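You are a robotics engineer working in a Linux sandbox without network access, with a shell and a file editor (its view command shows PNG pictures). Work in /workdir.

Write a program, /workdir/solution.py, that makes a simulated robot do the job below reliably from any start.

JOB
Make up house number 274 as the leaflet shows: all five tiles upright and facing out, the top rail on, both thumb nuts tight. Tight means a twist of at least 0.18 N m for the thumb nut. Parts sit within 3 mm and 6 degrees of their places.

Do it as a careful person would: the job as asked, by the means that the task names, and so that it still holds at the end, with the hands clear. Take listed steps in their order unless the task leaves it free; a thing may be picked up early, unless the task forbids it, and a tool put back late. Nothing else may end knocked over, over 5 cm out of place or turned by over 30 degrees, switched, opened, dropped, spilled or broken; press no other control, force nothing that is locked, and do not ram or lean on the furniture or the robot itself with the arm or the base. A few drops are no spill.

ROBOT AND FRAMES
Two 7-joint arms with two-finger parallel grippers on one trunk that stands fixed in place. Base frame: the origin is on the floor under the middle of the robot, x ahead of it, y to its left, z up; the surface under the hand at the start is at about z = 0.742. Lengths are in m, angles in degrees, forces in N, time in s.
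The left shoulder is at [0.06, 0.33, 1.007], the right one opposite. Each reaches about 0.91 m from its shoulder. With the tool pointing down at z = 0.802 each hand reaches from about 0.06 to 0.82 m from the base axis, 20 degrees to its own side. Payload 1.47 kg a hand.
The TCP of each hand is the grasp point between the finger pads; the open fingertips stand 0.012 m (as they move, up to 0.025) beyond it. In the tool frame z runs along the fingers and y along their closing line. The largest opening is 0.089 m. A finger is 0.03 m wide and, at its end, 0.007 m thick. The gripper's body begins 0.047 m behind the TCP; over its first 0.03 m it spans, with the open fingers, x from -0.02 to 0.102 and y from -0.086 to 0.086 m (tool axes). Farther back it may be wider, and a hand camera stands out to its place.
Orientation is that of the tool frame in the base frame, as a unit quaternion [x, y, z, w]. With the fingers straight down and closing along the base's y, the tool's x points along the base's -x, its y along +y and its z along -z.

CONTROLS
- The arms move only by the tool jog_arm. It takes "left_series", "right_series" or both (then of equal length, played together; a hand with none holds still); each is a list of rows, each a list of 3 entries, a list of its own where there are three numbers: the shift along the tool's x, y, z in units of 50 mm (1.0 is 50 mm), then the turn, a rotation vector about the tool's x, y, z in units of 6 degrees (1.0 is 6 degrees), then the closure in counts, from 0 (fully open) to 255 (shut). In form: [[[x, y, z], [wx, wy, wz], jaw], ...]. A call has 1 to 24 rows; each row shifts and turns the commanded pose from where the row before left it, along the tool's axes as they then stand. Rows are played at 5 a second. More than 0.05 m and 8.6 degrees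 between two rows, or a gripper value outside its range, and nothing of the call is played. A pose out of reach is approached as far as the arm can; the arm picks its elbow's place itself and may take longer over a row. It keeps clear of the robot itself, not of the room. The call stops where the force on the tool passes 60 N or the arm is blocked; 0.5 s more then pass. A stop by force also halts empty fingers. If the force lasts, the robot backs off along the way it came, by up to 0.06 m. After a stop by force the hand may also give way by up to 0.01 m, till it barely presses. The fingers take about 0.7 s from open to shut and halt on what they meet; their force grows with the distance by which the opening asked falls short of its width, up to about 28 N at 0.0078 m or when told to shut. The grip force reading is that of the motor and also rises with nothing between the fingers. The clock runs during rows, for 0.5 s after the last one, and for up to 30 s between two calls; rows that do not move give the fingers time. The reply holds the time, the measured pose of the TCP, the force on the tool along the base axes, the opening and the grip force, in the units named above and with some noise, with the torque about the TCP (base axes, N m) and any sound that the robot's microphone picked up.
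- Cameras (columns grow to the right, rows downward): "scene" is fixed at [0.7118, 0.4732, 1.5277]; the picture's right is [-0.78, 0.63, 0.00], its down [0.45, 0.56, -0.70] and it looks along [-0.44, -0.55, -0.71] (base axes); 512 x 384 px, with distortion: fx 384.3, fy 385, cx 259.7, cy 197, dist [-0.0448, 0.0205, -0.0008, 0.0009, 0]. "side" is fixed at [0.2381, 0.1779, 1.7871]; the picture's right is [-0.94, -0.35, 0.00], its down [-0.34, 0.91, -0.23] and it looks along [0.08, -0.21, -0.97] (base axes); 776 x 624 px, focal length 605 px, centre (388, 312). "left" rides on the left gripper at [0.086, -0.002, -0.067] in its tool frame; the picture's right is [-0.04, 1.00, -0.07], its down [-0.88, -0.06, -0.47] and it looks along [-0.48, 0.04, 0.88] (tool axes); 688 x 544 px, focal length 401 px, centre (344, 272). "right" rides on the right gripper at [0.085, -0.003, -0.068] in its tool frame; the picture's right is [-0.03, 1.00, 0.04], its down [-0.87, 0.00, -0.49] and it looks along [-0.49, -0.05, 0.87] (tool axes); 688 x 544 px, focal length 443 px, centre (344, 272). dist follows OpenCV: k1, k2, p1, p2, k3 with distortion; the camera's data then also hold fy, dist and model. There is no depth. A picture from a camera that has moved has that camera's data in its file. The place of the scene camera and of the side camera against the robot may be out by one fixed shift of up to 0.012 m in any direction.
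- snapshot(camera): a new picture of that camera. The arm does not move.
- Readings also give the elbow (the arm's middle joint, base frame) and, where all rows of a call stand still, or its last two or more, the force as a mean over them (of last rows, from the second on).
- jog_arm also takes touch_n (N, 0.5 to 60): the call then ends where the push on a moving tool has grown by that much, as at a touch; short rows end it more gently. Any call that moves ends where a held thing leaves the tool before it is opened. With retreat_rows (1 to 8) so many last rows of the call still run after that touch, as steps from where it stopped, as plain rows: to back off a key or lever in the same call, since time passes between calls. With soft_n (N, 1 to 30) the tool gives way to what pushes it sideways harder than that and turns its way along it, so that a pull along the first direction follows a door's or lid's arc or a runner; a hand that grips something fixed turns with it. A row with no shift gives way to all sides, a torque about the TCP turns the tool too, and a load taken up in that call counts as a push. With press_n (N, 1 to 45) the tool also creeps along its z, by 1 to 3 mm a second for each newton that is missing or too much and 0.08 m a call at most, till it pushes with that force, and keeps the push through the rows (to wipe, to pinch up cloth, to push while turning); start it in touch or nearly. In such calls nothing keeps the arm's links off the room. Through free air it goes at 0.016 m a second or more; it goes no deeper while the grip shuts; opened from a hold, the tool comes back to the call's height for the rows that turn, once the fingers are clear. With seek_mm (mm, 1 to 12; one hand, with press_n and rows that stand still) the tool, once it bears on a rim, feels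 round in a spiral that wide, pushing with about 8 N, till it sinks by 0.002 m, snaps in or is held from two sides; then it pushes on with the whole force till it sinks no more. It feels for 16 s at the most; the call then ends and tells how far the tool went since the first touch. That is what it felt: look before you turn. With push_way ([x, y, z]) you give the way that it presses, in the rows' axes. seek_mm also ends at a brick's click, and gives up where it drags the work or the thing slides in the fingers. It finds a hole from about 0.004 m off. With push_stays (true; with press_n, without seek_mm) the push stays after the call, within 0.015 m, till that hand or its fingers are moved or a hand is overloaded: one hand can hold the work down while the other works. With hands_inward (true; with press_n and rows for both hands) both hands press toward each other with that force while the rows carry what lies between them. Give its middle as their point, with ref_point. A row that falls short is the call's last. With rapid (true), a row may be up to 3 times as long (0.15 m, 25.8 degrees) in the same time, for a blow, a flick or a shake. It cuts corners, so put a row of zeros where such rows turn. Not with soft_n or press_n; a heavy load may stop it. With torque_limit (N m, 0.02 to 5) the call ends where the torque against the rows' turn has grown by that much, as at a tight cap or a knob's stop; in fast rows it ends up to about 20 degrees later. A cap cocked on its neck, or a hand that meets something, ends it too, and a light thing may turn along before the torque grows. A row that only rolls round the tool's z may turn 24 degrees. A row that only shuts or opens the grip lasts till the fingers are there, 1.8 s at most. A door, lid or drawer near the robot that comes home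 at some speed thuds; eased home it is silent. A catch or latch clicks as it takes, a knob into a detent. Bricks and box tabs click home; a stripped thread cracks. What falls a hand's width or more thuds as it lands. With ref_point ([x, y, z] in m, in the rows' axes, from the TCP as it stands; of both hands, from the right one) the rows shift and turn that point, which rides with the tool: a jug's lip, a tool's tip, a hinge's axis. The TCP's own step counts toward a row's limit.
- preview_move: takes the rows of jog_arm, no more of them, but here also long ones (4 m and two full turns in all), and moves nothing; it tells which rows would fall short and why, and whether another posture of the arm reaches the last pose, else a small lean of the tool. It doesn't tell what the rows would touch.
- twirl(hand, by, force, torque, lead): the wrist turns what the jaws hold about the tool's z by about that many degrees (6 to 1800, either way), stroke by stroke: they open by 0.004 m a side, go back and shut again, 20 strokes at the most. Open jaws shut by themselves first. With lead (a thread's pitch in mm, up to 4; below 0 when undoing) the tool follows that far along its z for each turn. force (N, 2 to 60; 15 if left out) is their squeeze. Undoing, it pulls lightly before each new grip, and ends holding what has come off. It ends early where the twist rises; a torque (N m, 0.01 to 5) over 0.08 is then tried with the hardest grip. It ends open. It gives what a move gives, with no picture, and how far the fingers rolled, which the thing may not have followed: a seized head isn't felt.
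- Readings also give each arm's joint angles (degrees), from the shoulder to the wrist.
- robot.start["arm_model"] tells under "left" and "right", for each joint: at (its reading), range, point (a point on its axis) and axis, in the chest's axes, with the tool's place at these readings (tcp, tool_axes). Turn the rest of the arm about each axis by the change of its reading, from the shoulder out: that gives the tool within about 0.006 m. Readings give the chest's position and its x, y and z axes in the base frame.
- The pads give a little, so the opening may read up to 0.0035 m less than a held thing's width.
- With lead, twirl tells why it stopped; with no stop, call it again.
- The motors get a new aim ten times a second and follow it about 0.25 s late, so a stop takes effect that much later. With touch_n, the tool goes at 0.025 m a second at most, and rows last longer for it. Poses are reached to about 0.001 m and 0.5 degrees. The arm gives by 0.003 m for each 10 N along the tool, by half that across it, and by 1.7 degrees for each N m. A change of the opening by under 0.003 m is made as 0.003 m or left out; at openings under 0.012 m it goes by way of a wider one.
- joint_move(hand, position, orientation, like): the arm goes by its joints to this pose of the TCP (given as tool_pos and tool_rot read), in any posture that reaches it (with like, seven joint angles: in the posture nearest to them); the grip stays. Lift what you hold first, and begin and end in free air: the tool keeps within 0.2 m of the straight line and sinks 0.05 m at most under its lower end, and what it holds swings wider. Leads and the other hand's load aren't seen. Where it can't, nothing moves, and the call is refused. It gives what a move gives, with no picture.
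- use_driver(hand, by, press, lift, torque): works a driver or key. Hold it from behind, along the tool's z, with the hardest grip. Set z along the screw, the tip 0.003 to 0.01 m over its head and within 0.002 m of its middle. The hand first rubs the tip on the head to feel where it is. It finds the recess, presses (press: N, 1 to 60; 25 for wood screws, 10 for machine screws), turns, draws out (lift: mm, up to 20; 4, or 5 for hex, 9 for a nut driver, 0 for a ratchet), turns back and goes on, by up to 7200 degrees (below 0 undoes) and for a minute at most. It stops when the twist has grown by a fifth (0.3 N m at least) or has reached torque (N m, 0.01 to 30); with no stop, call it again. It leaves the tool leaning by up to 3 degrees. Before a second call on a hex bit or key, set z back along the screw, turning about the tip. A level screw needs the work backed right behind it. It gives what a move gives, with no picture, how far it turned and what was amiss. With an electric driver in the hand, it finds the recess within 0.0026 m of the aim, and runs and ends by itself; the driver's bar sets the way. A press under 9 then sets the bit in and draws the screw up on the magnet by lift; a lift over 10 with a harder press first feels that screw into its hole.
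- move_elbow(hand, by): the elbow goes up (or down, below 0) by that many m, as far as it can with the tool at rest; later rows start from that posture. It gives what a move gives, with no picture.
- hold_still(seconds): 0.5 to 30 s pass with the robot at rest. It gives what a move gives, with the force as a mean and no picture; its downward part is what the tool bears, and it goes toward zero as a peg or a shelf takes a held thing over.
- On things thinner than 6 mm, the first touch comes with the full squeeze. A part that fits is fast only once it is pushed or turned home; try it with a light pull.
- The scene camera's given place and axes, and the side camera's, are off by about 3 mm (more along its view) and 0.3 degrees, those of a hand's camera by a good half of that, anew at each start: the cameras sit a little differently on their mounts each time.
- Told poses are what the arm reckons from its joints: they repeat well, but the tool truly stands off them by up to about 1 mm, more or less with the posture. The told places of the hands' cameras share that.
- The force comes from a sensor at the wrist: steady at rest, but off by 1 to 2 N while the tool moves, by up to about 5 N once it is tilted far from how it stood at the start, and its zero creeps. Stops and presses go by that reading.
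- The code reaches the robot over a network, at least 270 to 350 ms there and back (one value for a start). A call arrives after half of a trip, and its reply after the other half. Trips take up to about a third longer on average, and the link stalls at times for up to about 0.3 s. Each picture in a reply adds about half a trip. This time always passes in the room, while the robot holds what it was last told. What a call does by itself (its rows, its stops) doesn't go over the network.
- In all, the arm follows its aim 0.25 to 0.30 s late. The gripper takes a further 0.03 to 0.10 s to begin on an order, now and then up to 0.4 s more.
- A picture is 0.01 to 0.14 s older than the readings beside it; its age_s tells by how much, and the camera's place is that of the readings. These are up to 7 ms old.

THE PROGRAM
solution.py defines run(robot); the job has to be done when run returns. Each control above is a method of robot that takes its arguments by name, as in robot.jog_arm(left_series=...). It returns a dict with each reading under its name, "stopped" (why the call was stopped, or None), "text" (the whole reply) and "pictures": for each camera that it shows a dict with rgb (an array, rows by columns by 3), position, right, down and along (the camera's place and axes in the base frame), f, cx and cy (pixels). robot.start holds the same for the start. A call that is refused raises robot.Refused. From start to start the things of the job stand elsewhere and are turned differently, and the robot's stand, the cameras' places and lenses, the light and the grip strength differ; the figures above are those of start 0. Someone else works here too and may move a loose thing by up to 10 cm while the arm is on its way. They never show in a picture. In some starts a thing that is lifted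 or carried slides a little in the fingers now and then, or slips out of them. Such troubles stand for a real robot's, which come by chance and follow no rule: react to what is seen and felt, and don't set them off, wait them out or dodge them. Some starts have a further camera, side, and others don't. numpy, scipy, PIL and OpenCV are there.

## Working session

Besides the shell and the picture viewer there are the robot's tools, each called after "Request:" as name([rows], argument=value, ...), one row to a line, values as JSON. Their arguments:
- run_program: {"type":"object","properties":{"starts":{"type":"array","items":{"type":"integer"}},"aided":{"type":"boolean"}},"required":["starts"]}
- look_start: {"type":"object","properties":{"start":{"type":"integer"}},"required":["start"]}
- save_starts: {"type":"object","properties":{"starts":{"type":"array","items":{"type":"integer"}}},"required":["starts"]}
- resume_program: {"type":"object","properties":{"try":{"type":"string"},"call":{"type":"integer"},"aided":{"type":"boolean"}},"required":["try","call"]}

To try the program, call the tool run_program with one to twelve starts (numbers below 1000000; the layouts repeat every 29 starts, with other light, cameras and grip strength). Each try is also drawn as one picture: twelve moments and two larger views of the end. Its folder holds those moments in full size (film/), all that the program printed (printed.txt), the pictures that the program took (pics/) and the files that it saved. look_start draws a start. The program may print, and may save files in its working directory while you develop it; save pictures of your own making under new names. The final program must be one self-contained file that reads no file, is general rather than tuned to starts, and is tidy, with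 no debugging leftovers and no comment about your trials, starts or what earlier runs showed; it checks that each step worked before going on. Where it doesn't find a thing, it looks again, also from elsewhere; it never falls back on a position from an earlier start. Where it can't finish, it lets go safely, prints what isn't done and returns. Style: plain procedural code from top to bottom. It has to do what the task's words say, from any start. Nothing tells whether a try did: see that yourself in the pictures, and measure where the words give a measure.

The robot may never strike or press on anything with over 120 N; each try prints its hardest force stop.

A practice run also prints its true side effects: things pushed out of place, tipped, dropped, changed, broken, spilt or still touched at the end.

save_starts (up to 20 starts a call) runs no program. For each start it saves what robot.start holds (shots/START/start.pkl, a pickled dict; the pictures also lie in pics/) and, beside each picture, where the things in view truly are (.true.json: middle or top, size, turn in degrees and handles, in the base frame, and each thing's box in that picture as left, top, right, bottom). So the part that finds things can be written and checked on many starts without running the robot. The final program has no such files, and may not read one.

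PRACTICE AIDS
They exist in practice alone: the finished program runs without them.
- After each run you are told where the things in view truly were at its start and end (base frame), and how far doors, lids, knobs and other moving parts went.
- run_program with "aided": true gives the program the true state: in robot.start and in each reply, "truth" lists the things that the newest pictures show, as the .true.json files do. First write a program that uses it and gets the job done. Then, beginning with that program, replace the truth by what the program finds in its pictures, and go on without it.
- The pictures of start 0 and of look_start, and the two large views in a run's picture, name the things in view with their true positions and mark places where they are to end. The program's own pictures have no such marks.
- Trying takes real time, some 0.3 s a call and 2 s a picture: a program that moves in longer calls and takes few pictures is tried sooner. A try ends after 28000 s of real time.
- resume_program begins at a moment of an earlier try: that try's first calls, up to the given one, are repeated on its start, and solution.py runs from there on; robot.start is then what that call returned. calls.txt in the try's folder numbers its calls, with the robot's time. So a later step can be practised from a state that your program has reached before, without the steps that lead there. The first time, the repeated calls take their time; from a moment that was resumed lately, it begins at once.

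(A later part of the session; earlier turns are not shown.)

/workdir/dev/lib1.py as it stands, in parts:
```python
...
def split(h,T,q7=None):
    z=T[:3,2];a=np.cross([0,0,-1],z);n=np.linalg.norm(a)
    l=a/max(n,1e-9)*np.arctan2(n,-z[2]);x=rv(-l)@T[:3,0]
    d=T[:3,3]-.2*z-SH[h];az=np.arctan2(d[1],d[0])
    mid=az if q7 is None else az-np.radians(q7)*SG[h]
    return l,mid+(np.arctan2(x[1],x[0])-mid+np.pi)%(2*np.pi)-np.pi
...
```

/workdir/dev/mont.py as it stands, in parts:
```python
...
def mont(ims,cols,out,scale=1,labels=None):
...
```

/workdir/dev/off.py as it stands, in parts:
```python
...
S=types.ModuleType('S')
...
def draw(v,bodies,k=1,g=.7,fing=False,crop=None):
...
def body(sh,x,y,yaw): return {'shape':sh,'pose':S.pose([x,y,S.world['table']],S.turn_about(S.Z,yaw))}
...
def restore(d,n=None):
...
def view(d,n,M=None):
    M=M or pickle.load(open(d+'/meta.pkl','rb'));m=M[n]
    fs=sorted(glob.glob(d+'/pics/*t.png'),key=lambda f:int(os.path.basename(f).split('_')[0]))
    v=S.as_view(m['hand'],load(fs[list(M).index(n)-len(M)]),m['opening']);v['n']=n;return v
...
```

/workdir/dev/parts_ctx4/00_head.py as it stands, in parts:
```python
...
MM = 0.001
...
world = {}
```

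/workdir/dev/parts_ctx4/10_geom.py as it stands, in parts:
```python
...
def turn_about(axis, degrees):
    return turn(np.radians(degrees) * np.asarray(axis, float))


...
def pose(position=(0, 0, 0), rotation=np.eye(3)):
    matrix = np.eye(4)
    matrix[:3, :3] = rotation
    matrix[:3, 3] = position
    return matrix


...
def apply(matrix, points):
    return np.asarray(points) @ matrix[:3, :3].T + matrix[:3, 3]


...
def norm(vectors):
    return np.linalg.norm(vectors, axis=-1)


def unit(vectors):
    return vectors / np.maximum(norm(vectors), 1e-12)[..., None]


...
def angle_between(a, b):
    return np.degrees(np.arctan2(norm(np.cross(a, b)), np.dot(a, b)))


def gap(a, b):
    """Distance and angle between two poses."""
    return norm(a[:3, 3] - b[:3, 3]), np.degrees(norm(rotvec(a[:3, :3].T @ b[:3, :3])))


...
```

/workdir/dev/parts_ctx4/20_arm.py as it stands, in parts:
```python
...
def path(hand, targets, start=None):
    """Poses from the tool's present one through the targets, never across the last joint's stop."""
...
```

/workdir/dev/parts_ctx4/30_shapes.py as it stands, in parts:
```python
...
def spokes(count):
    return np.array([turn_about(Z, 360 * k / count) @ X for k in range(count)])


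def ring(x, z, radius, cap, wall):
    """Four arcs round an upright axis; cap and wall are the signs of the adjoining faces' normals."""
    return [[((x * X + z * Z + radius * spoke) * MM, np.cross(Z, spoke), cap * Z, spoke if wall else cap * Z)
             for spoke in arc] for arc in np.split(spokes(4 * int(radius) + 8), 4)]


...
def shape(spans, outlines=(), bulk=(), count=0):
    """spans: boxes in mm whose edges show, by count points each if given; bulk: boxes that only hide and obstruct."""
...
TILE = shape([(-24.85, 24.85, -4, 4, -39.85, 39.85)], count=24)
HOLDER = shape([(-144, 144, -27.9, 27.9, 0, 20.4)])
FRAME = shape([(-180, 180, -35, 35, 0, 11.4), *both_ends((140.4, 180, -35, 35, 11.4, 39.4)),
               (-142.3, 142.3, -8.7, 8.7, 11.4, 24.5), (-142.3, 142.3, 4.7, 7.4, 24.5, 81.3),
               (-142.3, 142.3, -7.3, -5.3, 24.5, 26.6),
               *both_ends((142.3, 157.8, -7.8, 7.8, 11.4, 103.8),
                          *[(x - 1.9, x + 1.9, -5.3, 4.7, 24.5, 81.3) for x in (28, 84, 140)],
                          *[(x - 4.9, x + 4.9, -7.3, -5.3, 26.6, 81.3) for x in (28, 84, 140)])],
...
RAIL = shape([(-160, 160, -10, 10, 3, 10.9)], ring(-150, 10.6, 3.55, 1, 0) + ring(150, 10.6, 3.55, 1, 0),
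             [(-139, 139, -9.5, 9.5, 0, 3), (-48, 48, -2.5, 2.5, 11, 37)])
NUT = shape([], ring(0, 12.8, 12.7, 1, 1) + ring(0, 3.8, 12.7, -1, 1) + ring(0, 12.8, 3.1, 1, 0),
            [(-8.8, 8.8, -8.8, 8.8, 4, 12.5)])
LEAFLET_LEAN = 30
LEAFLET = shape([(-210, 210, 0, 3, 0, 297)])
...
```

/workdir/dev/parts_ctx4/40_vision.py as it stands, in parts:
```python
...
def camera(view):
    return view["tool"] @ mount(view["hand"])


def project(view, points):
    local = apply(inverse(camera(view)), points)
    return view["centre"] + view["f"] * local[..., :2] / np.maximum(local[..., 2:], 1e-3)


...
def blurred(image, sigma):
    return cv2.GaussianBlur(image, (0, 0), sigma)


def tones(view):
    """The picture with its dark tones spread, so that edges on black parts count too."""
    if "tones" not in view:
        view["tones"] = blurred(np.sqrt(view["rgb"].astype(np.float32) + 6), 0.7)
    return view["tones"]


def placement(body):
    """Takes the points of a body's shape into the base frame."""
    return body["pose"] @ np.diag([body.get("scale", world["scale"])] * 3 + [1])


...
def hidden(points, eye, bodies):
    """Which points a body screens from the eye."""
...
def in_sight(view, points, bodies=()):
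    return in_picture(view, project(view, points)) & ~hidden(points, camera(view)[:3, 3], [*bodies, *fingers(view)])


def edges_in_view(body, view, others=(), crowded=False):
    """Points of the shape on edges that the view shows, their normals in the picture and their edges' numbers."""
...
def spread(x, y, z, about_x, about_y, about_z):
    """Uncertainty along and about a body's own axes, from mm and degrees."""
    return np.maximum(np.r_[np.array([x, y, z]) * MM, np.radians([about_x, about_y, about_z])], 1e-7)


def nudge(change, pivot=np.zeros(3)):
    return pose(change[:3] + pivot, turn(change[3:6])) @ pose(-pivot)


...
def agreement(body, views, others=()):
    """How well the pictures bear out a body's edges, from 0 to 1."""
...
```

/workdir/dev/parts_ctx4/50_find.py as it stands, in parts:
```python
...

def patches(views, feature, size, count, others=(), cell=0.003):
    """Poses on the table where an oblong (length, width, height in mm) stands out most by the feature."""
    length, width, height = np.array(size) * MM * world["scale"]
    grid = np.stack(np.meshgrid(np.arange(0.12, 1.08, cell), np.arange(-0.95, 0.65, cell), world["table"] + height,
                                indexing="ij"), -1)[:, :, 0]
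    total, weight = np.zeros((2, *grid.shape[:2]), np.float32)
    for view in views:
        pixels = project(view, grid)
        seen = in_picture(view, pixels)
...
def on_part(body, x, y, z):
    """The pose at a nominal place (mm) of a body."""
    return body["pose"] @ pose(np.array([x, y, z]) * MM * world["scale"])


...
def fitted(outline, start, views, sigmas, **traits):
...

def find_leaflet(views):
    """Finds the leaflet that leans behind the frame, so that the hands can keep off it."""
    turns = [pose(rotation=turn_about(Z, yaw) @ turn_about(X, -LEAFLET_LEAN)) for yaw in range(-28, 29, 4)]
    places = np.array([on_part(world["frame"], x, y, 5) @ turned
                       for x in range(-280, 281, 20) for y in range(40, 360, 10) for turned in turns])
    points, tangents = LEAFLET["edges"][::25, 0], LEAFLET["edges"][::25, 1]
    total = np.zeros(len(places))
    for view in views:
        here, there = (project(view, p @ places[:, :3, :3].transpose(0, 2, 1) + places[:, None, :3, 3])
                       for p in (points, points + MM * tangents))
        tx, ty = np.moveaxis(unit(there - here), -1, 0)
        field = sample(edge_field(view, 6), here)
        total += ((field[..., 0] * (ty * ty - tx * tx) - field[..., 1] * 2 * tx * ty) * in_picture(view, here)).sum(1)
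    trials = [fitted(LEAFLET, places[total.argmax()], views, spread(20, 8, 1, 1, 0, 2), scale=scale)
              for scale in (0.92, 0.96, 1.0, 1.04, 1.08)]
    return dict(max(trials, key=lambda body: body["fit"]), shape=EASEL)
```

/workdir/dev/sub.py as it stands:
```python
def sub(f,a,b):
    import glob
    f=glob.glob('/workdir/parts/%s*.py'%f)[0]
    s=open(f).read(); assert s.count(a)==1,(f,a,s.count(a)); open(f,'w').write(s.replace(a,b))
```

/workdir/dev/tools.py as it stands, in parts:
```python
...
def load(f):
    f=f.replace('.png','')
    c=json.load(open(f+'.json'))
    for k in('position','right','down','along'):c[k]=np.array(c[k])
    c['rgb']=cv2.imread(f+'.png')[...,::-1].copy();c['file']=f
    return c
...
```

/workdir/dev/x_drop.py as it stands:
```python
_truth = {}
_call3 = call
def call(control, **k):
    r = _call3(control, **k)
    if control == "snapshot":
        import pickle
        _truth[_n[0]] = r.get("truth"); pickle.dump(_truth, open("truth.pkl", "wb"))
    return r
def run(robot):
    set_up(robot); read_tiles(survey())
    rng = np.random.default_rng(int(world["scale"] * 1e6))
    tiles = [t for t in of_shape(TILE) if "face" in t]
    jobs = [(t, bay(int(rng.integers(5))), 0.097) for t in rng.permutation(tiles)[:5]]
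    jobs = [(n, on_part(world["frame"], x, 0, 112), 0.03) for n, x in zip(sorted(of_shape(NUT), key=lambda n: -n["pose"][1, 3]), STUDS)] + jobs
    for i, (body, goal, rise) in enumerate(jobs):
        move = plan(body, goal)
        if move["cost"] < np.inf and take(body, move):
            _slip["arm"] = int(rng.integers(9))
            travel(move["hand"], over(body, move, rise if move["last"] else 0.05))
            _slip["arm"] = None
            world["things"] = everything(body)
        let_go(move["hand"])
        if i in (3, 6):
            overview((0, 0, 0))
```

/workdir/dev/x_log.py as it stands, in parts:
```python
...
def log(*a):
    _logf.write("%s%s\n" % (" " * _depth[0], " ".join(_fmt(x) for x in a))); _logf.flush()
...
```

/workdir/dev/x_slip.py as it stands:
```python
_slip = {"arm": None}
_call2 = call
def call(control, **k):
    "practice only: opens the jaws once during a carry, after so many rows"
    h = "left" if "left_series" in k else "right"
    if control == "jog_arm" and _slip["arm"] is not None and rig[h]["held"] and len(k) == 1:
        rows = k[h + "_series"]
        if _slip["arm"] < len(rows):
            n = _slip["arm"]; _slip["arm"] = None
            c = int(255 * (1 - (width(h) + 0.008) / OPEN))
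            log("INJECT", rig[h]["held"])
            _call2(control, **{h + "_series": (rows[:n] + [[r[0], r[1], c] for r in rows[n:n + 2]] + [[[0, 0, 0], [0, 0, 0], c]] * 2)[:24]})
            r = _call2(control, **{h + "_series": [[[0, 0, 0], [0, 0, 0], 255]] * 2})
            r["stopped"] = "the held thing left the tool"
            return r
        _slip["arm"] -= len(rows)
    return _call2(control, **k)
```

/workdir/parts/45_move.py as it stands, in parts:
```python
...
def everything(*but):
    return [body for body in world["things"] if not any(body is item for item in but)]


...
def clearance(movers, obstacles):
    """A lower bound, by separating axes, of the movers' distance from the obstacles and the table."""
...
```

Request:
run_program(starts=[3,4,10,16,22,26], aided=true)

```text
start 3: the program ran to its end; ended at 398 s after 171 calls; force stops 0; side effects: sign nut0 was dropped, not set down; picture: runs/028_start3/film.png
truly, at the start (base frame, m): sprig tile middle [0.31, 0.165, 0.778], turned 134.0 degrees; number two tile middle [0.451, 0.013, 0.778], turned 133.0 degrees; number seven tile middle [0.61, -0.205, 0.778], turned 135.0 degrees; number four tile middle [0.357, 0.114, 0.778], turned 133.0 degrees; sprig tile middle [0.659, -0.254, 0.778], turned 135.0 degrees; top rail middle [0.629, -0.063, 0.751], turned -54.0 degrees; thumb nut middle [0.488, 0.143, 0.739], turned 41.0 degrees; thumb nut middle [0.78, -0.218, 0.739], turned -127.0 degrees; number nine tile middle [0.404, 0.063, 0.778], turned -47.0 degrees; slotted holder middle [0.381, 0.089, 0.743], turned -47.0 degrees; sign frame middle [0.692, 0.049, 0.797], turned -49.0 degrees; leaflet middle [0.821, 0.195, 0.86], turned -47.0 degrees; number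 one tile middle [0.562, -0.156, 0.778], turned -45.0 degrees
truly, at the end (base frame, m): sprig tile middle [0.348, 0.219, 0.748], turned 164.0 degrees; number two tile middle [0.452, 0.014, 0.778], turned 132.0 degrees; number seven tile middle [0.608, -0.204, 0.778], turned 135.0 degrees; number four tile middle [0.394, 0.143, 0.751], turned 132.0 degrees; sprig tile middle [0.677, -0.195, 0.754], turned 160.0 degrees; top rail middle [0.629, -0.063, 0.751], turned -54.0 degrees; thumb nut middle [0.508, 0.136, 0.739], turned 62.0 degrees; thumb nut middle [0.816, -0.131, 0.739], turned 147.0 degrees; slotted holder middle [0.383, 0.091, 0.743], turned -48.0 degrees

start 4: the program ran to its end; ended at 393 s after 166 calls; force stops 0; side effects: none; picture: runs/028_start4/film.png
truly, at the start (base frame, m): sprig tile middle [0.491, 0.223, 0.798], turned 83.0 degrees; number two tile middle [0.552, -0.274, 0.798], turned -90.0 degrees; number seven tile middle [0.554, -0.348, 0.798], turned 91.0 degrees; number four tile middle [0.481, 0.149, 0.798], turned 83.0 degrees; sprig tile middle [0.462, 0.003, 0.798], turned -96.0 degrees; top rail middle [0.567, 0.101, 0.769], turned -97.0 degrees; thumb nut middle [0.587, 0.352, 0.757], turned -119.0 degrees; thumb nut middle [0.704, -0.262, 0.757], turned 122.0 degrees; number nine tile middle [0.472, 0.076, 0.798], turned -97.0 degrees; slotted holder middle [0.476, 0.113, 0.761], turned -97.0 degrees; number one tile middle [0.55, -0.201, 0.798], turned -89.0 degrees; sign frame middle [0.687, -0.014, 0.819], turned -90.0 degrees; slotted holder middle [0.553, -0.311, 0.761], turned -89.0 degrees
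truly, at the end (base frame, m): sprig tile middle [0.538, 0.165, 0.754], turned -7.0 degrees; number two tile middle [0.552, -0.274, 0.798], turned -90.0 degrees; number seven tile middle [0.554, -0.348, 0.798], turned 91.0 degrees; number four tile middle [0.481, 0.149, 0.798], turned 83.0 degrees; sprig tile middle [0.605, -0.025, 0.754], turned -98.0 degrees; top rail middle [0.567, 0.101, 0.769], turned -98.0 degrees; thumb nut middle [0.49, 0.326, 0.757], turned -112.0 degrees; thumb nut middle [0.817, -0.146, 0.757], turned 107.0 degrees; corner piece middle [0.445, -0.594, 0.756], turned -95.0 degrees; slotted holder middle [0.476, 0.113, 0.761], turned -98.0 degrees; number five tile middle [0.556, -0.422, 0.798], turned -89.0 degrees

start 10: the program ran to its end; ended at 369 s after 170 calls; force stops 0; side effects: sign flower1 was dropped, not set down; picture: runs/028_start10/film.png
truly, at the start (base frame, m): sprig tile middle [0.518, 0.012, 0.779], turned -47.0 degrees; number two tile middle [0.373, 0.168, 0.779], turned -47.0 degrees; number seven tile middle [0.642, -0.108, 0.779], turned 123.0 degrees; number four tile middle [0.421, 0.116, 0.779], turned 133.0 degrees; sprig tile middle [0.68, -0.168, 0.779], turned 123.0 degrees; top rail middle [0.592, 0.062, 0.751], turned 134.0 degrees; thumb nut middle [0.504, 0.253, 0.739], turned -143.0 degrees; thumb nut middle [0.742, -0.308, 0.739], turned -24.0 degrees; number nine tile middle [0.47, 0.064, 0.779], turned -47.0 degrees; number one tile middle [0.603, -0.048, 0.779], turned -57.0 degrees; slotted holder middle [0.446, 0.09, 0.743], turned -47.0 degrees; slotted holder middle [0.661, -0.138, 0.743], turned -57.0 degrees; number five tile middle [0.719, -0.227, 0.779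], turned -57.0 degrees; sign frame middle [0.721, 0.073, 0.798], turned -49.0 degrees
truly, at the end (base frame, m): sprig tile middle [0.518, 0.012, 0.779], turned -47.0 degrees; number two tile middle [0.441, 0.201, 0.736], turned -173.0 degrees; number seven tile middle [0.642, -0.11, 0.793], turned 64.0 degrees; number four tile middle [0.488, 0.122, 0.736], turned -138.0 degrees; sprig tile middle [0.657, -0.148, 0.793], turned 131.0 degrees; top rail middle [0.593, 0.062, 0.751], turned 133.0 degrees; thumb nut middle [0.655, 0.323, 0.744], turned 2.0 degrees; thumb nut middle [0.726, -0.307, 0.739], turned -37.0 degrees; number nine tile middle [0.47, 0.064, 0.779], turned -47.0 degrees; slotted holder middle [0.446, 0.09, 0.743], turned -47.0 degrees

start 16: the program ran to its end; ended at 384 s after 171 calls; force stops 0; side effects: sign flower0 was dropped, not set down; picture: runs/028_start16/film.png
truly, at the start (base frame, m): sprig tile middle [0.378, 0.132, 0.791], turned -92.0 degrees; number two tile middle [0.382, -0.312, 0.791], turned 96.0 degrees; number seven tile middle [0.376, -0.242, 0.791], turned 96.0 degrees; number four tile middle [0.376, 0.062, 0.791], turned -92.0 degrees; sprig tile middle [0.371, -0.079, 0.791], turned 87.0 degrees; top rail middle [0.496, -0.005, 0.763], turned 83.0 degrees; thumb nut middle [0.521, 0.253, 0.751], turned -121.0 degrees; thumb nut middle [0.588, -0.338, 0.751], turned 6.0 degrees; number one tile middle [0.369, -0.172, 0.791], turned -84.0 degrees; number nine tile middle [0.373, -0.009, 0.791], turned -92.0 degrees; sign frame middle [0.602, -0.087, 0.81], turned -88.0 degrees; slotted holder middle [0.379, -0.277, 0.755], turned -84.0 degrees; slotted holder middle [0.374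, 0.027, 0.755], turned -92.0 degrees; number five tile middle [0.389, -0.382, 0.791], turned -84.0 degrees
truly, at the end (base frame, m):

start 22: the program ran to its end; ended at 384 s after 171 calls; force stops 0; side effects: sign seven was dropped, not set down; picture: runs/028_start22/film.png
truly, at the start (base frame, m): sprig tile middle [0.472, 0.243, 0.799], turned 75.0 degrees; number two tile middle [0.431, 0.094, 0.799], turned 75.0 degrees; number seven tile middle [0.428, -0.133, 0.799], turned 81.0 degrees; number four tile middle [0.492, 0.318, 0.799], turned 75.0 degrees; sprig tile middle [0.417, -0.209, 0.799], turned 81.0 degrees; top rail middle [0.531, -0.034, 0.768], turned 80.0 degrees; thumb nut middle [0.743, 0.204, 0.755], turned 164.0 degrees; thumb nut middle [0.57, -0.242, 0.755], turned 127.0 degrees; number nine tile middle [0.451, 0.169, 0.799], turned -105.0 degrees; number one tile middle [0.44, -0.056, 0.799], turned -99.0 degrees; slotted holder middle [0.462, 0.206, 0.759], turned -105.0 degrees; number five tile middle [0.406, -0.286, 0.799], turned -99.0 degrees; slotted holder middle [0.423, -0.171, 0.759], turned -99.0 degrees; sign frame middle [0.65, -0.039, 0.82], turned -97.0 degrees
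truly, at the end (base frame, m):

start 26: the program ran to its end; ended at 367 s after 166 calls; force stops 0; side effects: sign seven broken; sign flower0 was dropped, not set down; picture: runs/028_start26/film.png
truly, at the start (base frame, m): sprig tile middle [0.342, 0.1, 0.787], turned -39.0 degrees; number two tile middle [0.396, 0.056, 0.787], turned -39.0 degrees; number seven tile middle [0.603, -0.154, 0.787], turned 141.0 degrees; number four tile middle [0.504, -0.03, 0.787], turned 141.0 degrees; sprig tile middle [0.657, -0.197, 0.787], turned 141.0 degrees; top rail middle [0.712, -0.113, 0.76], turned -35.0 degrees; thumb nut middle [0.509, 0.231, 0.748], turned -178.0 degrees; thumb nut middle [0.627, 0.044, 0.748], turned -173.0 degrees; number nine tile middle [0.45, 0.013, 0.787], turned -39.0 degrees; number one tile middle [0.549, -0.11, 0.787], turned -39.0 degrees; slotted holder middle [0.423, 0.035, 0.752], turned -39.0 degrees; slotted holder middle [0.63, -0.176, 0.752], turned -39.0 degrees; sign frame middle [0.692, 0.063, 0.806], turned -41.0 degrees; number five tile middle [0.711, -0.241, 0.787], turned -39.0 degrees; leaflet middle [0.756, 0.282, 0.871], turned -48.0 degrees
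truly, at the end (base frame, m): sprig tile middle [0.581, 0.096, 0.78], turned -40.0 degrees; number two tile middle [0.441, 0.111, 0.746], turned -38.0 degrees; number seven tile middle [-7.545, -3.779, -59.998], turned -175.0 degrees; number four tile middle [0.503, -0.03, 0.787], turned 141.0 degrees; sprig tile middle [0.651, -0.135, 0.76], turned 118.0 degrees; top rail middle [0.712, -0.113, 0.76], turned -35.0 degrees; thumb nut middle [0.464, 0.272, 0.748], turned -179.0 degrees; thumb nut middle [0.746, -0.011, 0.76], turned 165.0 degrees; number nine tile middle [0.45, 0.013, 0.787], turned -39.0 degrees
truly, parts that move: door lever turns from 0 (shut) to 40 (open) degrees: -0 at the start, -0 to -0 on the way, -0 at the end
```

```bash
cd /workdir && cat > dev/t17.py <<'E'
from off import *
def fallen(d):
    restore(d);M=pickle.load(open(d+'/meta.pkl','rb'));T=pickle.load(open(d+'/truth.pkl','rb'))
    ns=list(M)[-8:];V=[view(d,n,M) for n in ns]
    th={(t['name'],tuple(np.round(t['centre'],2))):t for n in ns for t in T[n] or []}
    out=[t for t in th.values() if ('tile' in t['name'] or 'nut' in t['name']) and all(S.norm(b['pose'][:3,3]-t['centre'])>.008 for b in S.everything())]
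    return V,out
if __name__=='__main__':
  ims=[];lab=[]
  for d in sorted(glob.glob('runs/028_*')):
    V,F=fallen(d)
    for t in F:
        if t['tilt']<3 and (t['centre'][2]-S.world['table']<.012 or 'tile' in t['name']): print(d[-3:],t['name'],'upright',end=' | ');continue
        p=np.array(t['centre']);v=max((v for v in V if S.in_sight(v,p[None])[0]),key=lambda v:S.unit(S.camera(v)[:3,3]-p)[2])
        ims.append(draw(v,[],1.5,.7,crop=(p,(230,230))));lab.append('%s %s t%d z%d'%(d[14:],t['name'].split()[-2][:5],t['tilt'],(p[2]-S.world['table'])*1000))
  print(t)
  mont(ims,6,'pics/m.png',1,lab)
E
rm -f pics/m.png; python3 dev/t17.py; grep -h INJECT runs/028_start26/log.txt
```

```text
t10 number seven tile upright | t10 sprig tile upright | t10 thumb nut upright | t26 sprig tile upright | t26 thumb nut upright | rt3 thumb nut upright | rt3 thumb nut upright | rt4 number seven tile upright | rt4 thumb nut upright | rt4 thumb nut upright | {'name': 'number nine tile', 'centre': [0.613, 0.057, 0.754], 'size': [0.051, 0.008, 0.082], 'yaw': 2.0, 'tilt': 90, 'foot_top_z': [0.75, 0.758]}
 INJECT NUT<626.6 44.1 776.0 y73.9 t0.0@149> fit0.73
 INJECT TILE2<393.9 56.1 820.4 y-39.0 t0.5@20> fit0.64
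 INJECT TILE5<710.7 -242.8 820.0 y-39.5 t0.4@50> fit0.61
 INJECT TILE7<601.4 -156.0 820.9 y140.6 t0.2@-95> fit0.74
 INJECT TILEsprig<657.4 -198.1 820.1 y142.3 t0.3@46> fit0.62
 INJECT TILEsprig<340.9 99.9 820.8 y-39.1 t0.1@-129> fit0.73
```

View /workdir/pics/m.png

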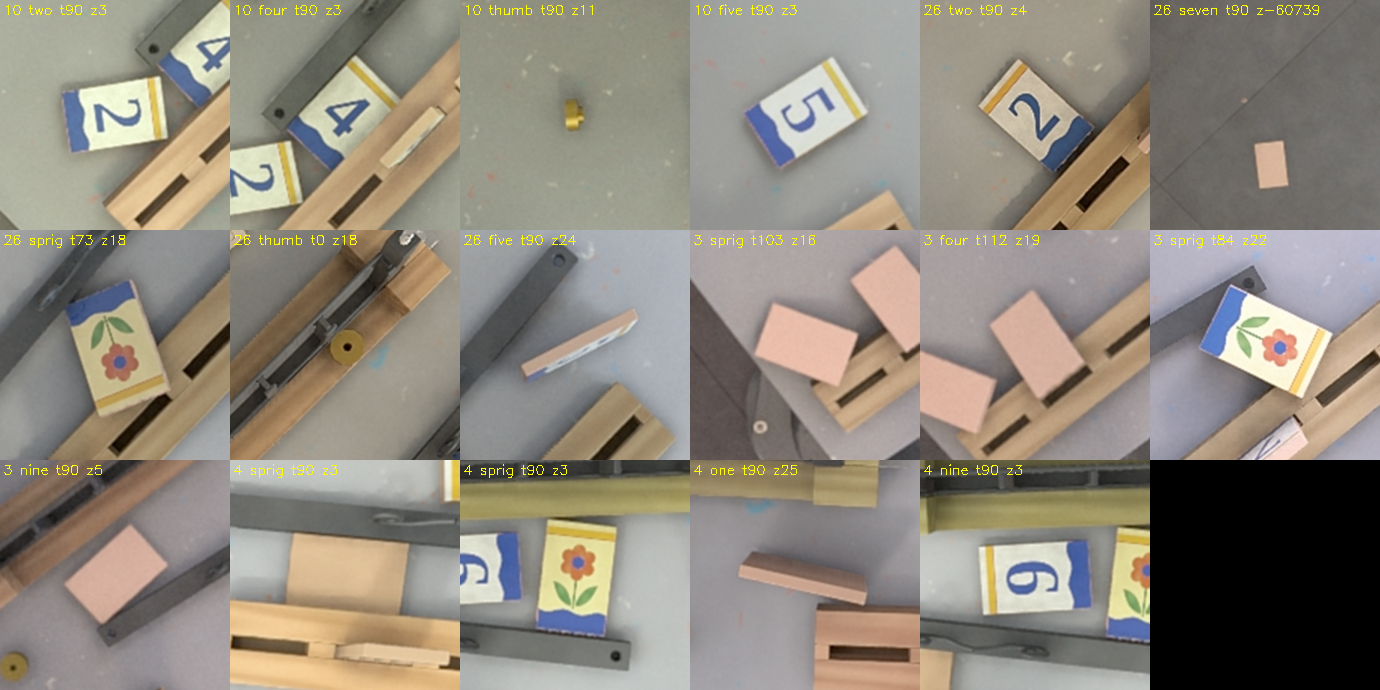

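```bash
cd /workdir
cat > dev/t18.py <<'E'
from t17 import *
import itertools
cv2.setNumThreads(1)
exec('''
def change(view):
    """Where a picture differs from the first one taken from about the same place."""
    old = min(world["first views"], key=lambda item: np.dot(gap(camera(item), camera(view)), (1, 0.01)))
    corners = camera(view)[:3, 3] * (X + Y) + world["table"] * Z + 0.1 * spokes(4)
    warp = cv2.getPerspectiveTransform(*(np.float32(project(item, corners)) for item in (old, view)))
    before = cv2.warpPerspective(tones(old), warp, view["rgb"].shape[1::-1], tones(view).copy(), borderMode=cv2.BORDER_TRANSPARENT)
    ratio = blurred(np.log(tones(view) / before), 1.5)
    return np.clip(norm(ratio - 0.7 * ratio.mean(2, keepdims=True)) / 0.05 - 0.4, 0, 1)
''',S.__dict__)
ims=[]
for d in sorted(glob.glob('runs/028_*')):
    V,F=fallen(d);M=pickle.load(open(d+'/meta.pkl','rb'))
    S.world['first views']=[view(d,n,M) for n in list(M)[:8]]
    t0=time.time()
    for size in ((50,50,15),(22,22,12)):
        P=S.patches(V,S.change,size,12,[b for b in S.everything() if b['shape'] is not S.HOLDER and b['shape'] is not S.FRAME])
        o=[]
        for t in F:
            if ('nut' in t['name'])==(size[0]<30):
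                e=[S.norm(p[:2,3]-t['centre'][:2]) for p in P];o.append('%s t%d z%d #%d %dmm'%(t['name'].split()[-2],t['tilt'],(t['centre'][2]-S.world['table'])*1000,np.argmin(e),min(e)*1000))
        print(d[14:],len(P),o,round(time.time()-t0,1))
    v=V[4];ims.append(np.hstack([v['rgb'][...,::-1],np.repeat((S.change(v)*255).astype(np.uint8)[...,None],3,2)]))
mont(ims[:4],2,'pics/m.png',.5,['']*4)
E
rm -f pics/m.png; python3 dev/t18.py
```

```text
10 12 ['two t90 z3 #2 19mm', 'seven t0 z60 #9 2mm', 'four t90 z3 #10 20mm', 'sprig t0 z60 #9 38mm', 'five t90 z3 #1 13mm'] 0.6
10 12 ['thumb t90 z11 #0 2mm', 'thumb t0 z6 #2 6mm'] 1.1
16 12 [] 0.4
16 12 [] 0.9
22 12 [] 0.5
22 12 [] 0.9
26 12 ['sprig t0 z38 #5 10mm', 'two t90 z4 #10 24mm', 'seven t90 z-60739 #1 8791mm', 'sprig t73 z18 #4 22mm', 'five t90 z24 #6 14mm'] 0.5
26 12 ['thumb t0 z6 #1 2mm', 'thumb t0 z18 #2 1mm'] 1.0
3 12 ['sprig t103 z16 #1 21mm', 'four t112 z19 #4 19mm', 'sprig t84 z22 #8 21mm', 'nine t90 z5 #6 22mm'] 0.5
3 12 ['thumb t0 z7 #1 5mm', 'thumb t0 z7 #2 3mm'] 1.0
4 12 ['sprig t90 z3 #1 16mm', 'seven t0 z47 #8 142mm', 'sprig t90 z3 #9 21mm', 'one t90 z25 #11 26mm', 'nine t90 z3 #9 92mm'] 0.5
4 12 ['thumb t0 z6 #0 2mm', 'thumb t0 z6 #4 9mm'] 0.9
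```

View /workdir/pics/m.png

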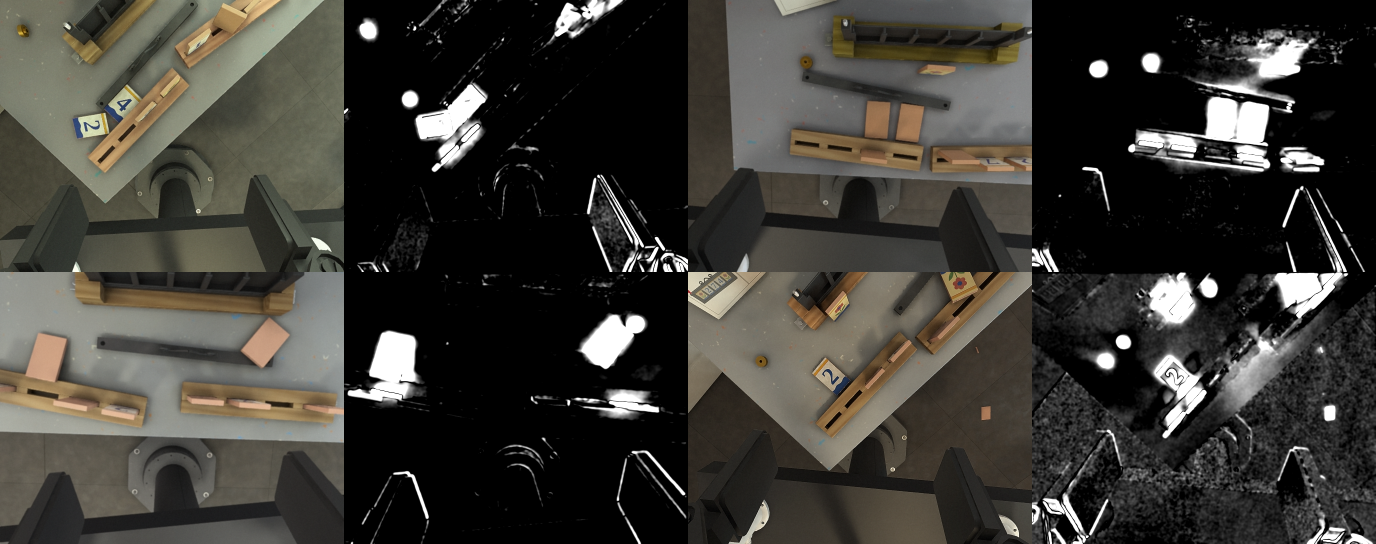

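```bash
cd /workdir && python3 - <<'E'
import sys;sys.path.insert(0,'dev')
from sub import sub
sub('50','''def patches(views''','''def change(view):
    """Where a picture differs from the first one that was taken from about the same place."""
    old = min(world["first views"], key=lambda item: np.dot(gap(camera(item), camera(view)), (1, 0.01)))
    corners = camera(view)[:3, 3] * (X + Y) + world["table"] * Z + 0.1 * spokes(4)
    warp = cv2.getPerspectiveTransform(*(np.float32(project(item, corners)) for item in (old, view)))
    before = tones(view).copy()
    cv2.warpPerspective(tones(old), warp, before.shape[1::-1], before, borderMode=cv2.BORDER_TRANSPARENT)
    ratio = blurred(np.log(tones(view) / before), 1.5)
    return np.clip(norm(ratio - 0.7 * ratio.mean(2, keepdims=True)) / 0.05 - 0.6, 0, 1)


def patches(views''')
sub('50','''def find_leaflet(views):''','''def find_dropped(outline, views, near):
    """Fits a shape in its ways of resting, on the table or on other things, wherever the table has changed."""
    screens = [body for body in everything() if body["shape"] is not HOLDER and body["shape"] is not FRAME]
    spots = [(spot, resting) for size, resting in outline["restings"] for spot in patches(views, change, size, 10, screens)]
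    for spot, resting in sorted(spots, key=lambda item: gap(item[0], near)[0]):
        for yaw in {id(NUT): range(0, 360, 45), id(TILE): (0, 25, -25, 90)}.get(id(outline), (0,)):
            for height, sigmas in ((0, spread(9, 9, 0, 0, 0, 7)), (0.012, spread(9, 9, 7, 9, 9, 7))):
                start = spot @ pose(height * Z, turn_about(Z, yaw)) @ pose(resting[:3, 3] * world["scale"], resting[:3, :3])
                yield fitted(outline, start, views, (sigmas.reshape(2, 3) @ np.abs(resting[:3, :3])).ravel())


def find_leaflet(views):''')
sub('30','''NUT = shape([], ring(0, 12.8, 12.7, 1, 1) + ring(0, 3.8, 12.7, -1, 1) + ring(0, 12.8, 3.1, 1, 0),
            [(-8.8, 8.8, -8.8, 8.8, 4, 12.5)])
''','''NUT = shape([], ring(0, 12.8, 12.7, 1, 1) + ring(0, 3.8, 12.7, -1, 1) + ring(0, 12.8, 3.1, 1, 0) + ring(0, 0, 6, -1, 1),
            [(-x, x, -y, y, 4, 12.5) for x, y in ((11.5, 5), (8.8, 8.8), (5, 11.5))])
# The ways in which a dropped part may come to rest, each with the length, width and height of the patch that it covers.
TILE["restings"] = [((80, 50, 10), pose(0.004 * Z, np.array([Z, X, Y]))), ((80, 16, 30), pose(0.025 * Z, turn_about(Y, 90))),
                    ((50, 16, 50), pose(0.04 * Z))]
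RAIL["restings"] = [((320, 20, 15), pose())]
NUT["restings"] = [((24, 24, 12), pose()), ((24, 14, 18), pose(0.0125 * Z, turn_about(X, 90)))]
''')
E
cat > dev/t18.py <<'E'
from t17 import *
cv2.setNumThreads(1)
for a in sys.argv[1:]:
    d='runs/028_start'+a
    V,F=fallen(d);M=pickle.load(open(d+'/meta.pkl','rb'))
    S.world['first views']=[view(d,n,M) for n in list(M)[:8]]
    for sh,k in ((S.TILE,'tile'),(S.NUT,'nut')):
        t0=time.time()
        R=list(S.find_dropped(sh,V,S.world['frame']['pose']))
        cen=lambda r:S.on_part(r,0,0,6.4*(k=='nut'))[:3,3]
        o=[];used=set()
        for t in F:
            if k in t['name']:
                m=[i for i,r in enumerate(R) if S.norm(cen(r)-t['centre'])<.006];used|=set(m)
                if not m:o.append('%s t%d MISS'%(t['name'].split()[-2],t['tilt']));continue
                b=max((R[i] for i in m),key=lambda r:r['fit'])
                o.append('%s t%d/%d %.2f e%.1f n%d'%(t['name'].split()[-2],t['tilt'],S.angle_between(b['pose'][:3,2],S.Z),b['fit'],S.norm(cen(b)-t['centre'])*1000,sum(R[i]['fit']>b['fit']-.03 for i in m)))
        print(a,len(R),'%ds'%(time.time()-t0),' | '.join(o),'false',sorted([round(float(r['fit']),2) for i,r in enumerate(R) if i not in used])[-4:],flush=True)
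E
(timeout 570 python3 dev/t18.py 3 10 > /tmp/a.txt 2>&1 & timeout 570 python3 dev/t18.py 26 4 > /tmp/b.txt 2>&1; wait); cat /tmp/a.txt /tmp/b.txt
```

```text
3 240 37s sprig t103/102 0.82 e1.3 n2 | four t112/107 0.83 e1.8 n2 | sprig t84/84 0.74 e3.3 n1 | nine t90/89 0.80 e1.0 n3 false [0.58, 0.58, 0.59, 0.65]
3 320 36s thumb t0/0 0.81 e1.8 n32 | thumb t0/0 0.85 e1.6 n10 false [0.77, 0.77, 0.77, 0.8]
10 240 35s two t90/96 0.78 e2.0 n2 | seven t0/0 0.81 e1.5 n1 | four t90/95 0.85 e2.2 n3 | sprig t0 MISS | five t90/90 0.74 e1.4 n3 false [0.6, 0.64, 0.7, 0.75]
10 320 29s thumb t90/91 0.77 e4.7 n2 | thumb t0/0 0.83 e1.0 n32 false [0.69, 0.69, 0.69, 0.76]
26 240 29s sprig t0 MISS | two t90/89 0.82 e1.8 n4 | seven t90 MISS | sprig t73/72 0.83 e1.6 n1 | five t90/90 0.78 e1.1 n6 false [0.6, 0.62, 0.62, 0.7]
26 320 24s thumb t0/1 0.88 e1.0 n18 | thumb t0/3 0.81 e2.2 n8 false [0.8, 0.8, 0.81, 0.81]
4 240 40s sprig t90/89 0.84 e0.8 n5 | seven t0 MISS | sprig t90/90 0.80 e1.5 n9 | one t90 MISS | nine t90/90 0.73 e1.0 n1 false [0.67, 0.68, 0.75, 0.83]
4 320 32s thumb t0/4 0.86 e1.3 n16 | thumb t0/0 0.86 e0.9 n16 false [0.77, 0.77, 0.79, 0.79]
```

```bash
cd /workdir && python3 - <<'E'
import sys,re;sys.path.insert(0,'dev')
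f='parts/50_find.py';s=open(f).read()
a=s.index('def find_dropped');b=s.index('def find_leaflet')
s=s[:a]+'''def find_dropped(outline, views, near):
    """Fits a shape in its ways of resting, on the table or on other things, where the table has changed near a pose."""
    screens = [body for body in everything() if body["shape"] is not HOLDER and body["shape"] is not FRAME]
    trials, random = [], np.random.default_rng(0)
    for size, height, rotation in outline["restings"]:
        spots = sorted(patches(views, change, size, 20, screens), key=lambda spot: gap(spot, near)[0])
        for spot, yaw, free in itertools.product(spots[:SPOTS], outline["yaws"], (0, 1)):
            start = spot @ pose((height + 12 * free) * MM * world["scale"] * Z, turn_about(Z, yaw) @ rotation)
            sigmas = spread(9, 9, 7 * free, 9 * free, 9 * free, 7).reshape(2, 3) @ np.abs(rotation)
            trials.append(fitted(outline, start, views, sigmas.ravel()))
    for sigmas in [spread(*[size] * 6) for size in (6, 4, 2)]:
        for trial in 4 * sorted(trials, key=lambda trial: -trial["fit"])[:8]:
            rival = fitted(outline, trial["pose"] @ nudge(random.normal(0, sigmas)), views, sigmas)
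            if rival["fit"] > trial["fit"] + 0.02:
                trial.update(rival)
    return trials


'''+s[b:]
open(f,'w').write(s)
f='parts/30_shapes.py';s=open(f).read()
a=s.index('# The ways in which');b=s.index('LEAFLET_LEAN =')
s=s[:a]+'''# The ways in which a dropped part may rest: the patch that it covers, the height of its origin and its turn from upright.
TILE.update(yaws=range(0, 180, 22), restings=[((80, 50, 10), 4, np.array([Z, X, Y])), ((80, 16, 30), 25, turn_about(Y, 90)),
                                              ((50, 16, 50), 44, np.eye(3))])
RAIL.update(yaws=(0,), restings=[((320, 20, 15), 0, np.eye(3))])
NUT.update(yaws=range(0, 360, 45), restings=[((24, 24, 12), 0, np.eye(3)), ((24, 14, 18), 12.5, turn_about(X, 90))])
'''+s[b:]
open(f,'w').write(s)
E
cat > dev/t18.py <<'E'
from t17 import *
cv2.setNumThreads(1)
S.SPOTS=2
for a in sys.argv[1:]:
    d='runs/028_start'+a
    V,F=fallen(d);M=pickle.load(open(d+'/meta.pkl','rb'))
    S.world['first views']=[view(d,n,M) for n in list(M)[:8]]
    o=[];t0=time.time()
    for t in F:
        if t['centre'][2]<0:continue
        sh=S.NUT if 'nut' in t['name'] else S.TILE
        cen=lambda r:S.on_part(r,0,0,6.4*(sh is S.NUT))[:3,3]
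        R=S.find_dropped(sh,V,S.pose(t['centre']))
        R=[r for r in R if min(F,key=lambda u:S.norm(cen(r)-u['centre'])) is t]
        b=max(R,key=lambda r:r['fit'])
        o.append('%s t%d/%d %.2f e%.1f n%d f%.2f'%(t['name'].split()[-2],t['tilt'],S.angle_between(b['pose'][:3,2],S.Z),b['fit'],S.norm(cen(b)-t['centre'])*1000,sum(S.norm(cen(r)-t['centre'])<.004 for r in R),max(r['fit'] for r in R if S.norm(cen(r)-t['centre'])>.006)))
    print(a,'%ds'%(time.time()-t0),' | '.join(o),flush=True)
E
(timeout 570 python3 dev/t18.py 3 10 > /tmp/a.txt 2>&1 & timeout 570 python3 dev/t18.py 26 4 > /tmp/b.txt 2>&1; wait); cat /tmp/a.txt /tmp/b.txt
```

```text
3 191s sprig t103/77 0.82 e1.3 n9 f0.52 | four t112/72 0.83 e1.8 n8 f0.58 | sprig t84/89 0.80 e63.3 n6 f0.80 | thumb t0/0 0.81 e1.8 n35 f0.52 | thumb t0/1 0.85 e1.5 n20 f0.54 | nine t90/89 0.78 e1.0 n9 f0.56
10 182s two t90/89 0.85 e77.5 n7 f0.85 | seven t0/87 0.85 e72.2 n4 f0.85 | four t90/95 0.85 e2.1 n8 f0.66 | sprig t0/90 0.80 e69.5 n4 f0.80 | thumb t90/87 0.81 e1.5 n6 f0.57 | thumb t0/0 0.83 e1.0 n32 f0.57 | five t90/90 0.78 e1.4 n9 f0.49
26 153s sprig t0/0 0.85 e1.1 n15 f0.65 | two t90/89 0.83 e1.3 n14 f0.60 | sprig t73/72 0.83 e1.6 n5 f0.61 | thumb t0/1 0.88 e1.0 n20 f0.53 | thumb t0/2 0.81 e2.1 n8 f0.72 | five t90/89 0.78 e1.1 n17 f0.71
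Traceback (most recent call last):
  File "/workdir/dev/t18.py", line 15, in <module>
    b=max(R,key=lambda r:r['fit'])
ValueError: max() iterable argument is empty
```

```bash
cd /workdir && cat > dev/t19.py <<'E'
from t17 import *
cv2.setNumThreads(2)
S.SPOTS=2
ims=[]
for a,k,tl in (('10','two',90),('10','seven',0),('3','sprig',84)):
    d='runs/028_start'+a
    V,F=fallen(d);M=pickle.load(open(d+'/meta.pkl','rb'))
    S.world['first views']=[view(d,n,M) for n in list(M)[:8]]
    t=[t for t in F if k in t['name'] and t['tilt']==tl][0]
    R=S.find_dropped(S.TILE,V,S.pose(t['centre']))
    R=[r for r in R if min(F,key=lambda u:S.norm(r['pose'][:3,3]-u['centre'])) is t]
    b=max(R,key=lambda r:r['fit']);p=b['pose'][:3,3]
    print(p-[0,0,S.world['table']],[len(S.edges_in_view(b,v,S.everything())[0]) for v in V],[len(S.edges_in_view(b,v)[0]) for v in V],S.clearance([b],S.everything()))
    v=max((v for v in V if S.in_sight(v,p[None])[0]),key=lambda v:S.unit(S.camera(v)[:3,3]-p)[2])
    ims.append(draw(v,[b],1.5,.7,crop=(p,(300,300))))
cv2.imwrite('pics/m.png',np.hstack(ims))
E
rm -f pics/m.png; python3 dev/t19.py
```

```text
[0.374 0.163 0.015] [0, 0, 0, 0, 78, 0, 3, 24] [0, 0, 0, 0, 191, 123, 159, 120] -0.010730969954272758
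[ 0.624 -0.078 -0.001] [0, 0, 0, 0, 0, 0, 95, 0] [168, 168, 0, 0, 192, 120, 191, 172] -0.01579596690372949
[ 0.656 -0.252  0.004] [0, 2, 0, 0, 28, 26, 0, 0] [168, 96, 168, 112, 216, 168, 0, 0] -0.00785781033713766
```

View /workdir/pics/m.png

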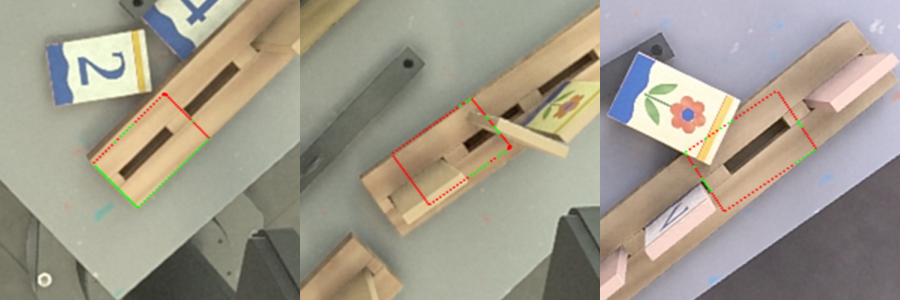

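```bash
cd /workdir && python3 - <<'E'
import sys,re;sys.path.insert(0,'dev')
from sub import sub
sub('50','''    body["fit"] = agreement(body, views, everything())
    return body
''','''    middle = apply(placement(body), outline["boxes"][:1].mean(2))
    buried = all(hidden(middle, camera(view)[:3, 3], everything())[0] for view in views)
    body["fit"] = 0.0 if buried else agreement(body, views, everything())
    return body
''')
E
sed -i "s/b=max(R,key=lambda r:r\['fit'\])/\n        if not R:continue\n        b=max(R,key=lambda r:r['fit'])/" dev/t18.py
(timeout 570 python3 dev/t18.py 3 10 > /tmp/a.txt 2>&1 & timeout 570 python3 dev/t18.py 4 > /tmp/b.txt 2>&1; wait); cat /tmp/a.txt /tmp/b.txt
```

```text
3 186s sprig t103/77 0.82 e1.3 n9 f0.52 | four t112/72 0.83 e1.8 n8 f0.58 | sprig t84/79 0.76 e3.1 n6 f0.57 | thumb t0/0 0.81 e1.8 n35 f0.52 | thumb t0/1 0.85 e1.5 n20 f0.54 | nine t90/89 0.78 e1.0 n9 f0.56
10 188s two t90/83 0.78 e1.9 n7 f0.69 | seven t0/0 0.81 e1.5 n5 f0.50 | four t90/95 0.85 e2.1 n8 f0.66 | sprig t0/0 0.73 e1.7 n5 f0.50 | thumb t90/87 0.81 e1.5 n6 f0.57 | thumb t0/0 0.83 e1.0 n32 f0.57 | five t90/90 0.78 e1.4 n9 f0.49
4 222s sprig t90/89 0.84 e0.8 n9 f0.62 | sprig t90/89 0.80 e1.5 n15 f0.56 | thumb t0/0 0.85 e0.6 n17 f0.48 | thumb t0/0 0.86 e0.9 n17 f0.53 | one t90/89 0.82 e0.8 n14 f0.51 | nine t90/90 0.76 e1.3 n7 f0.63
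```

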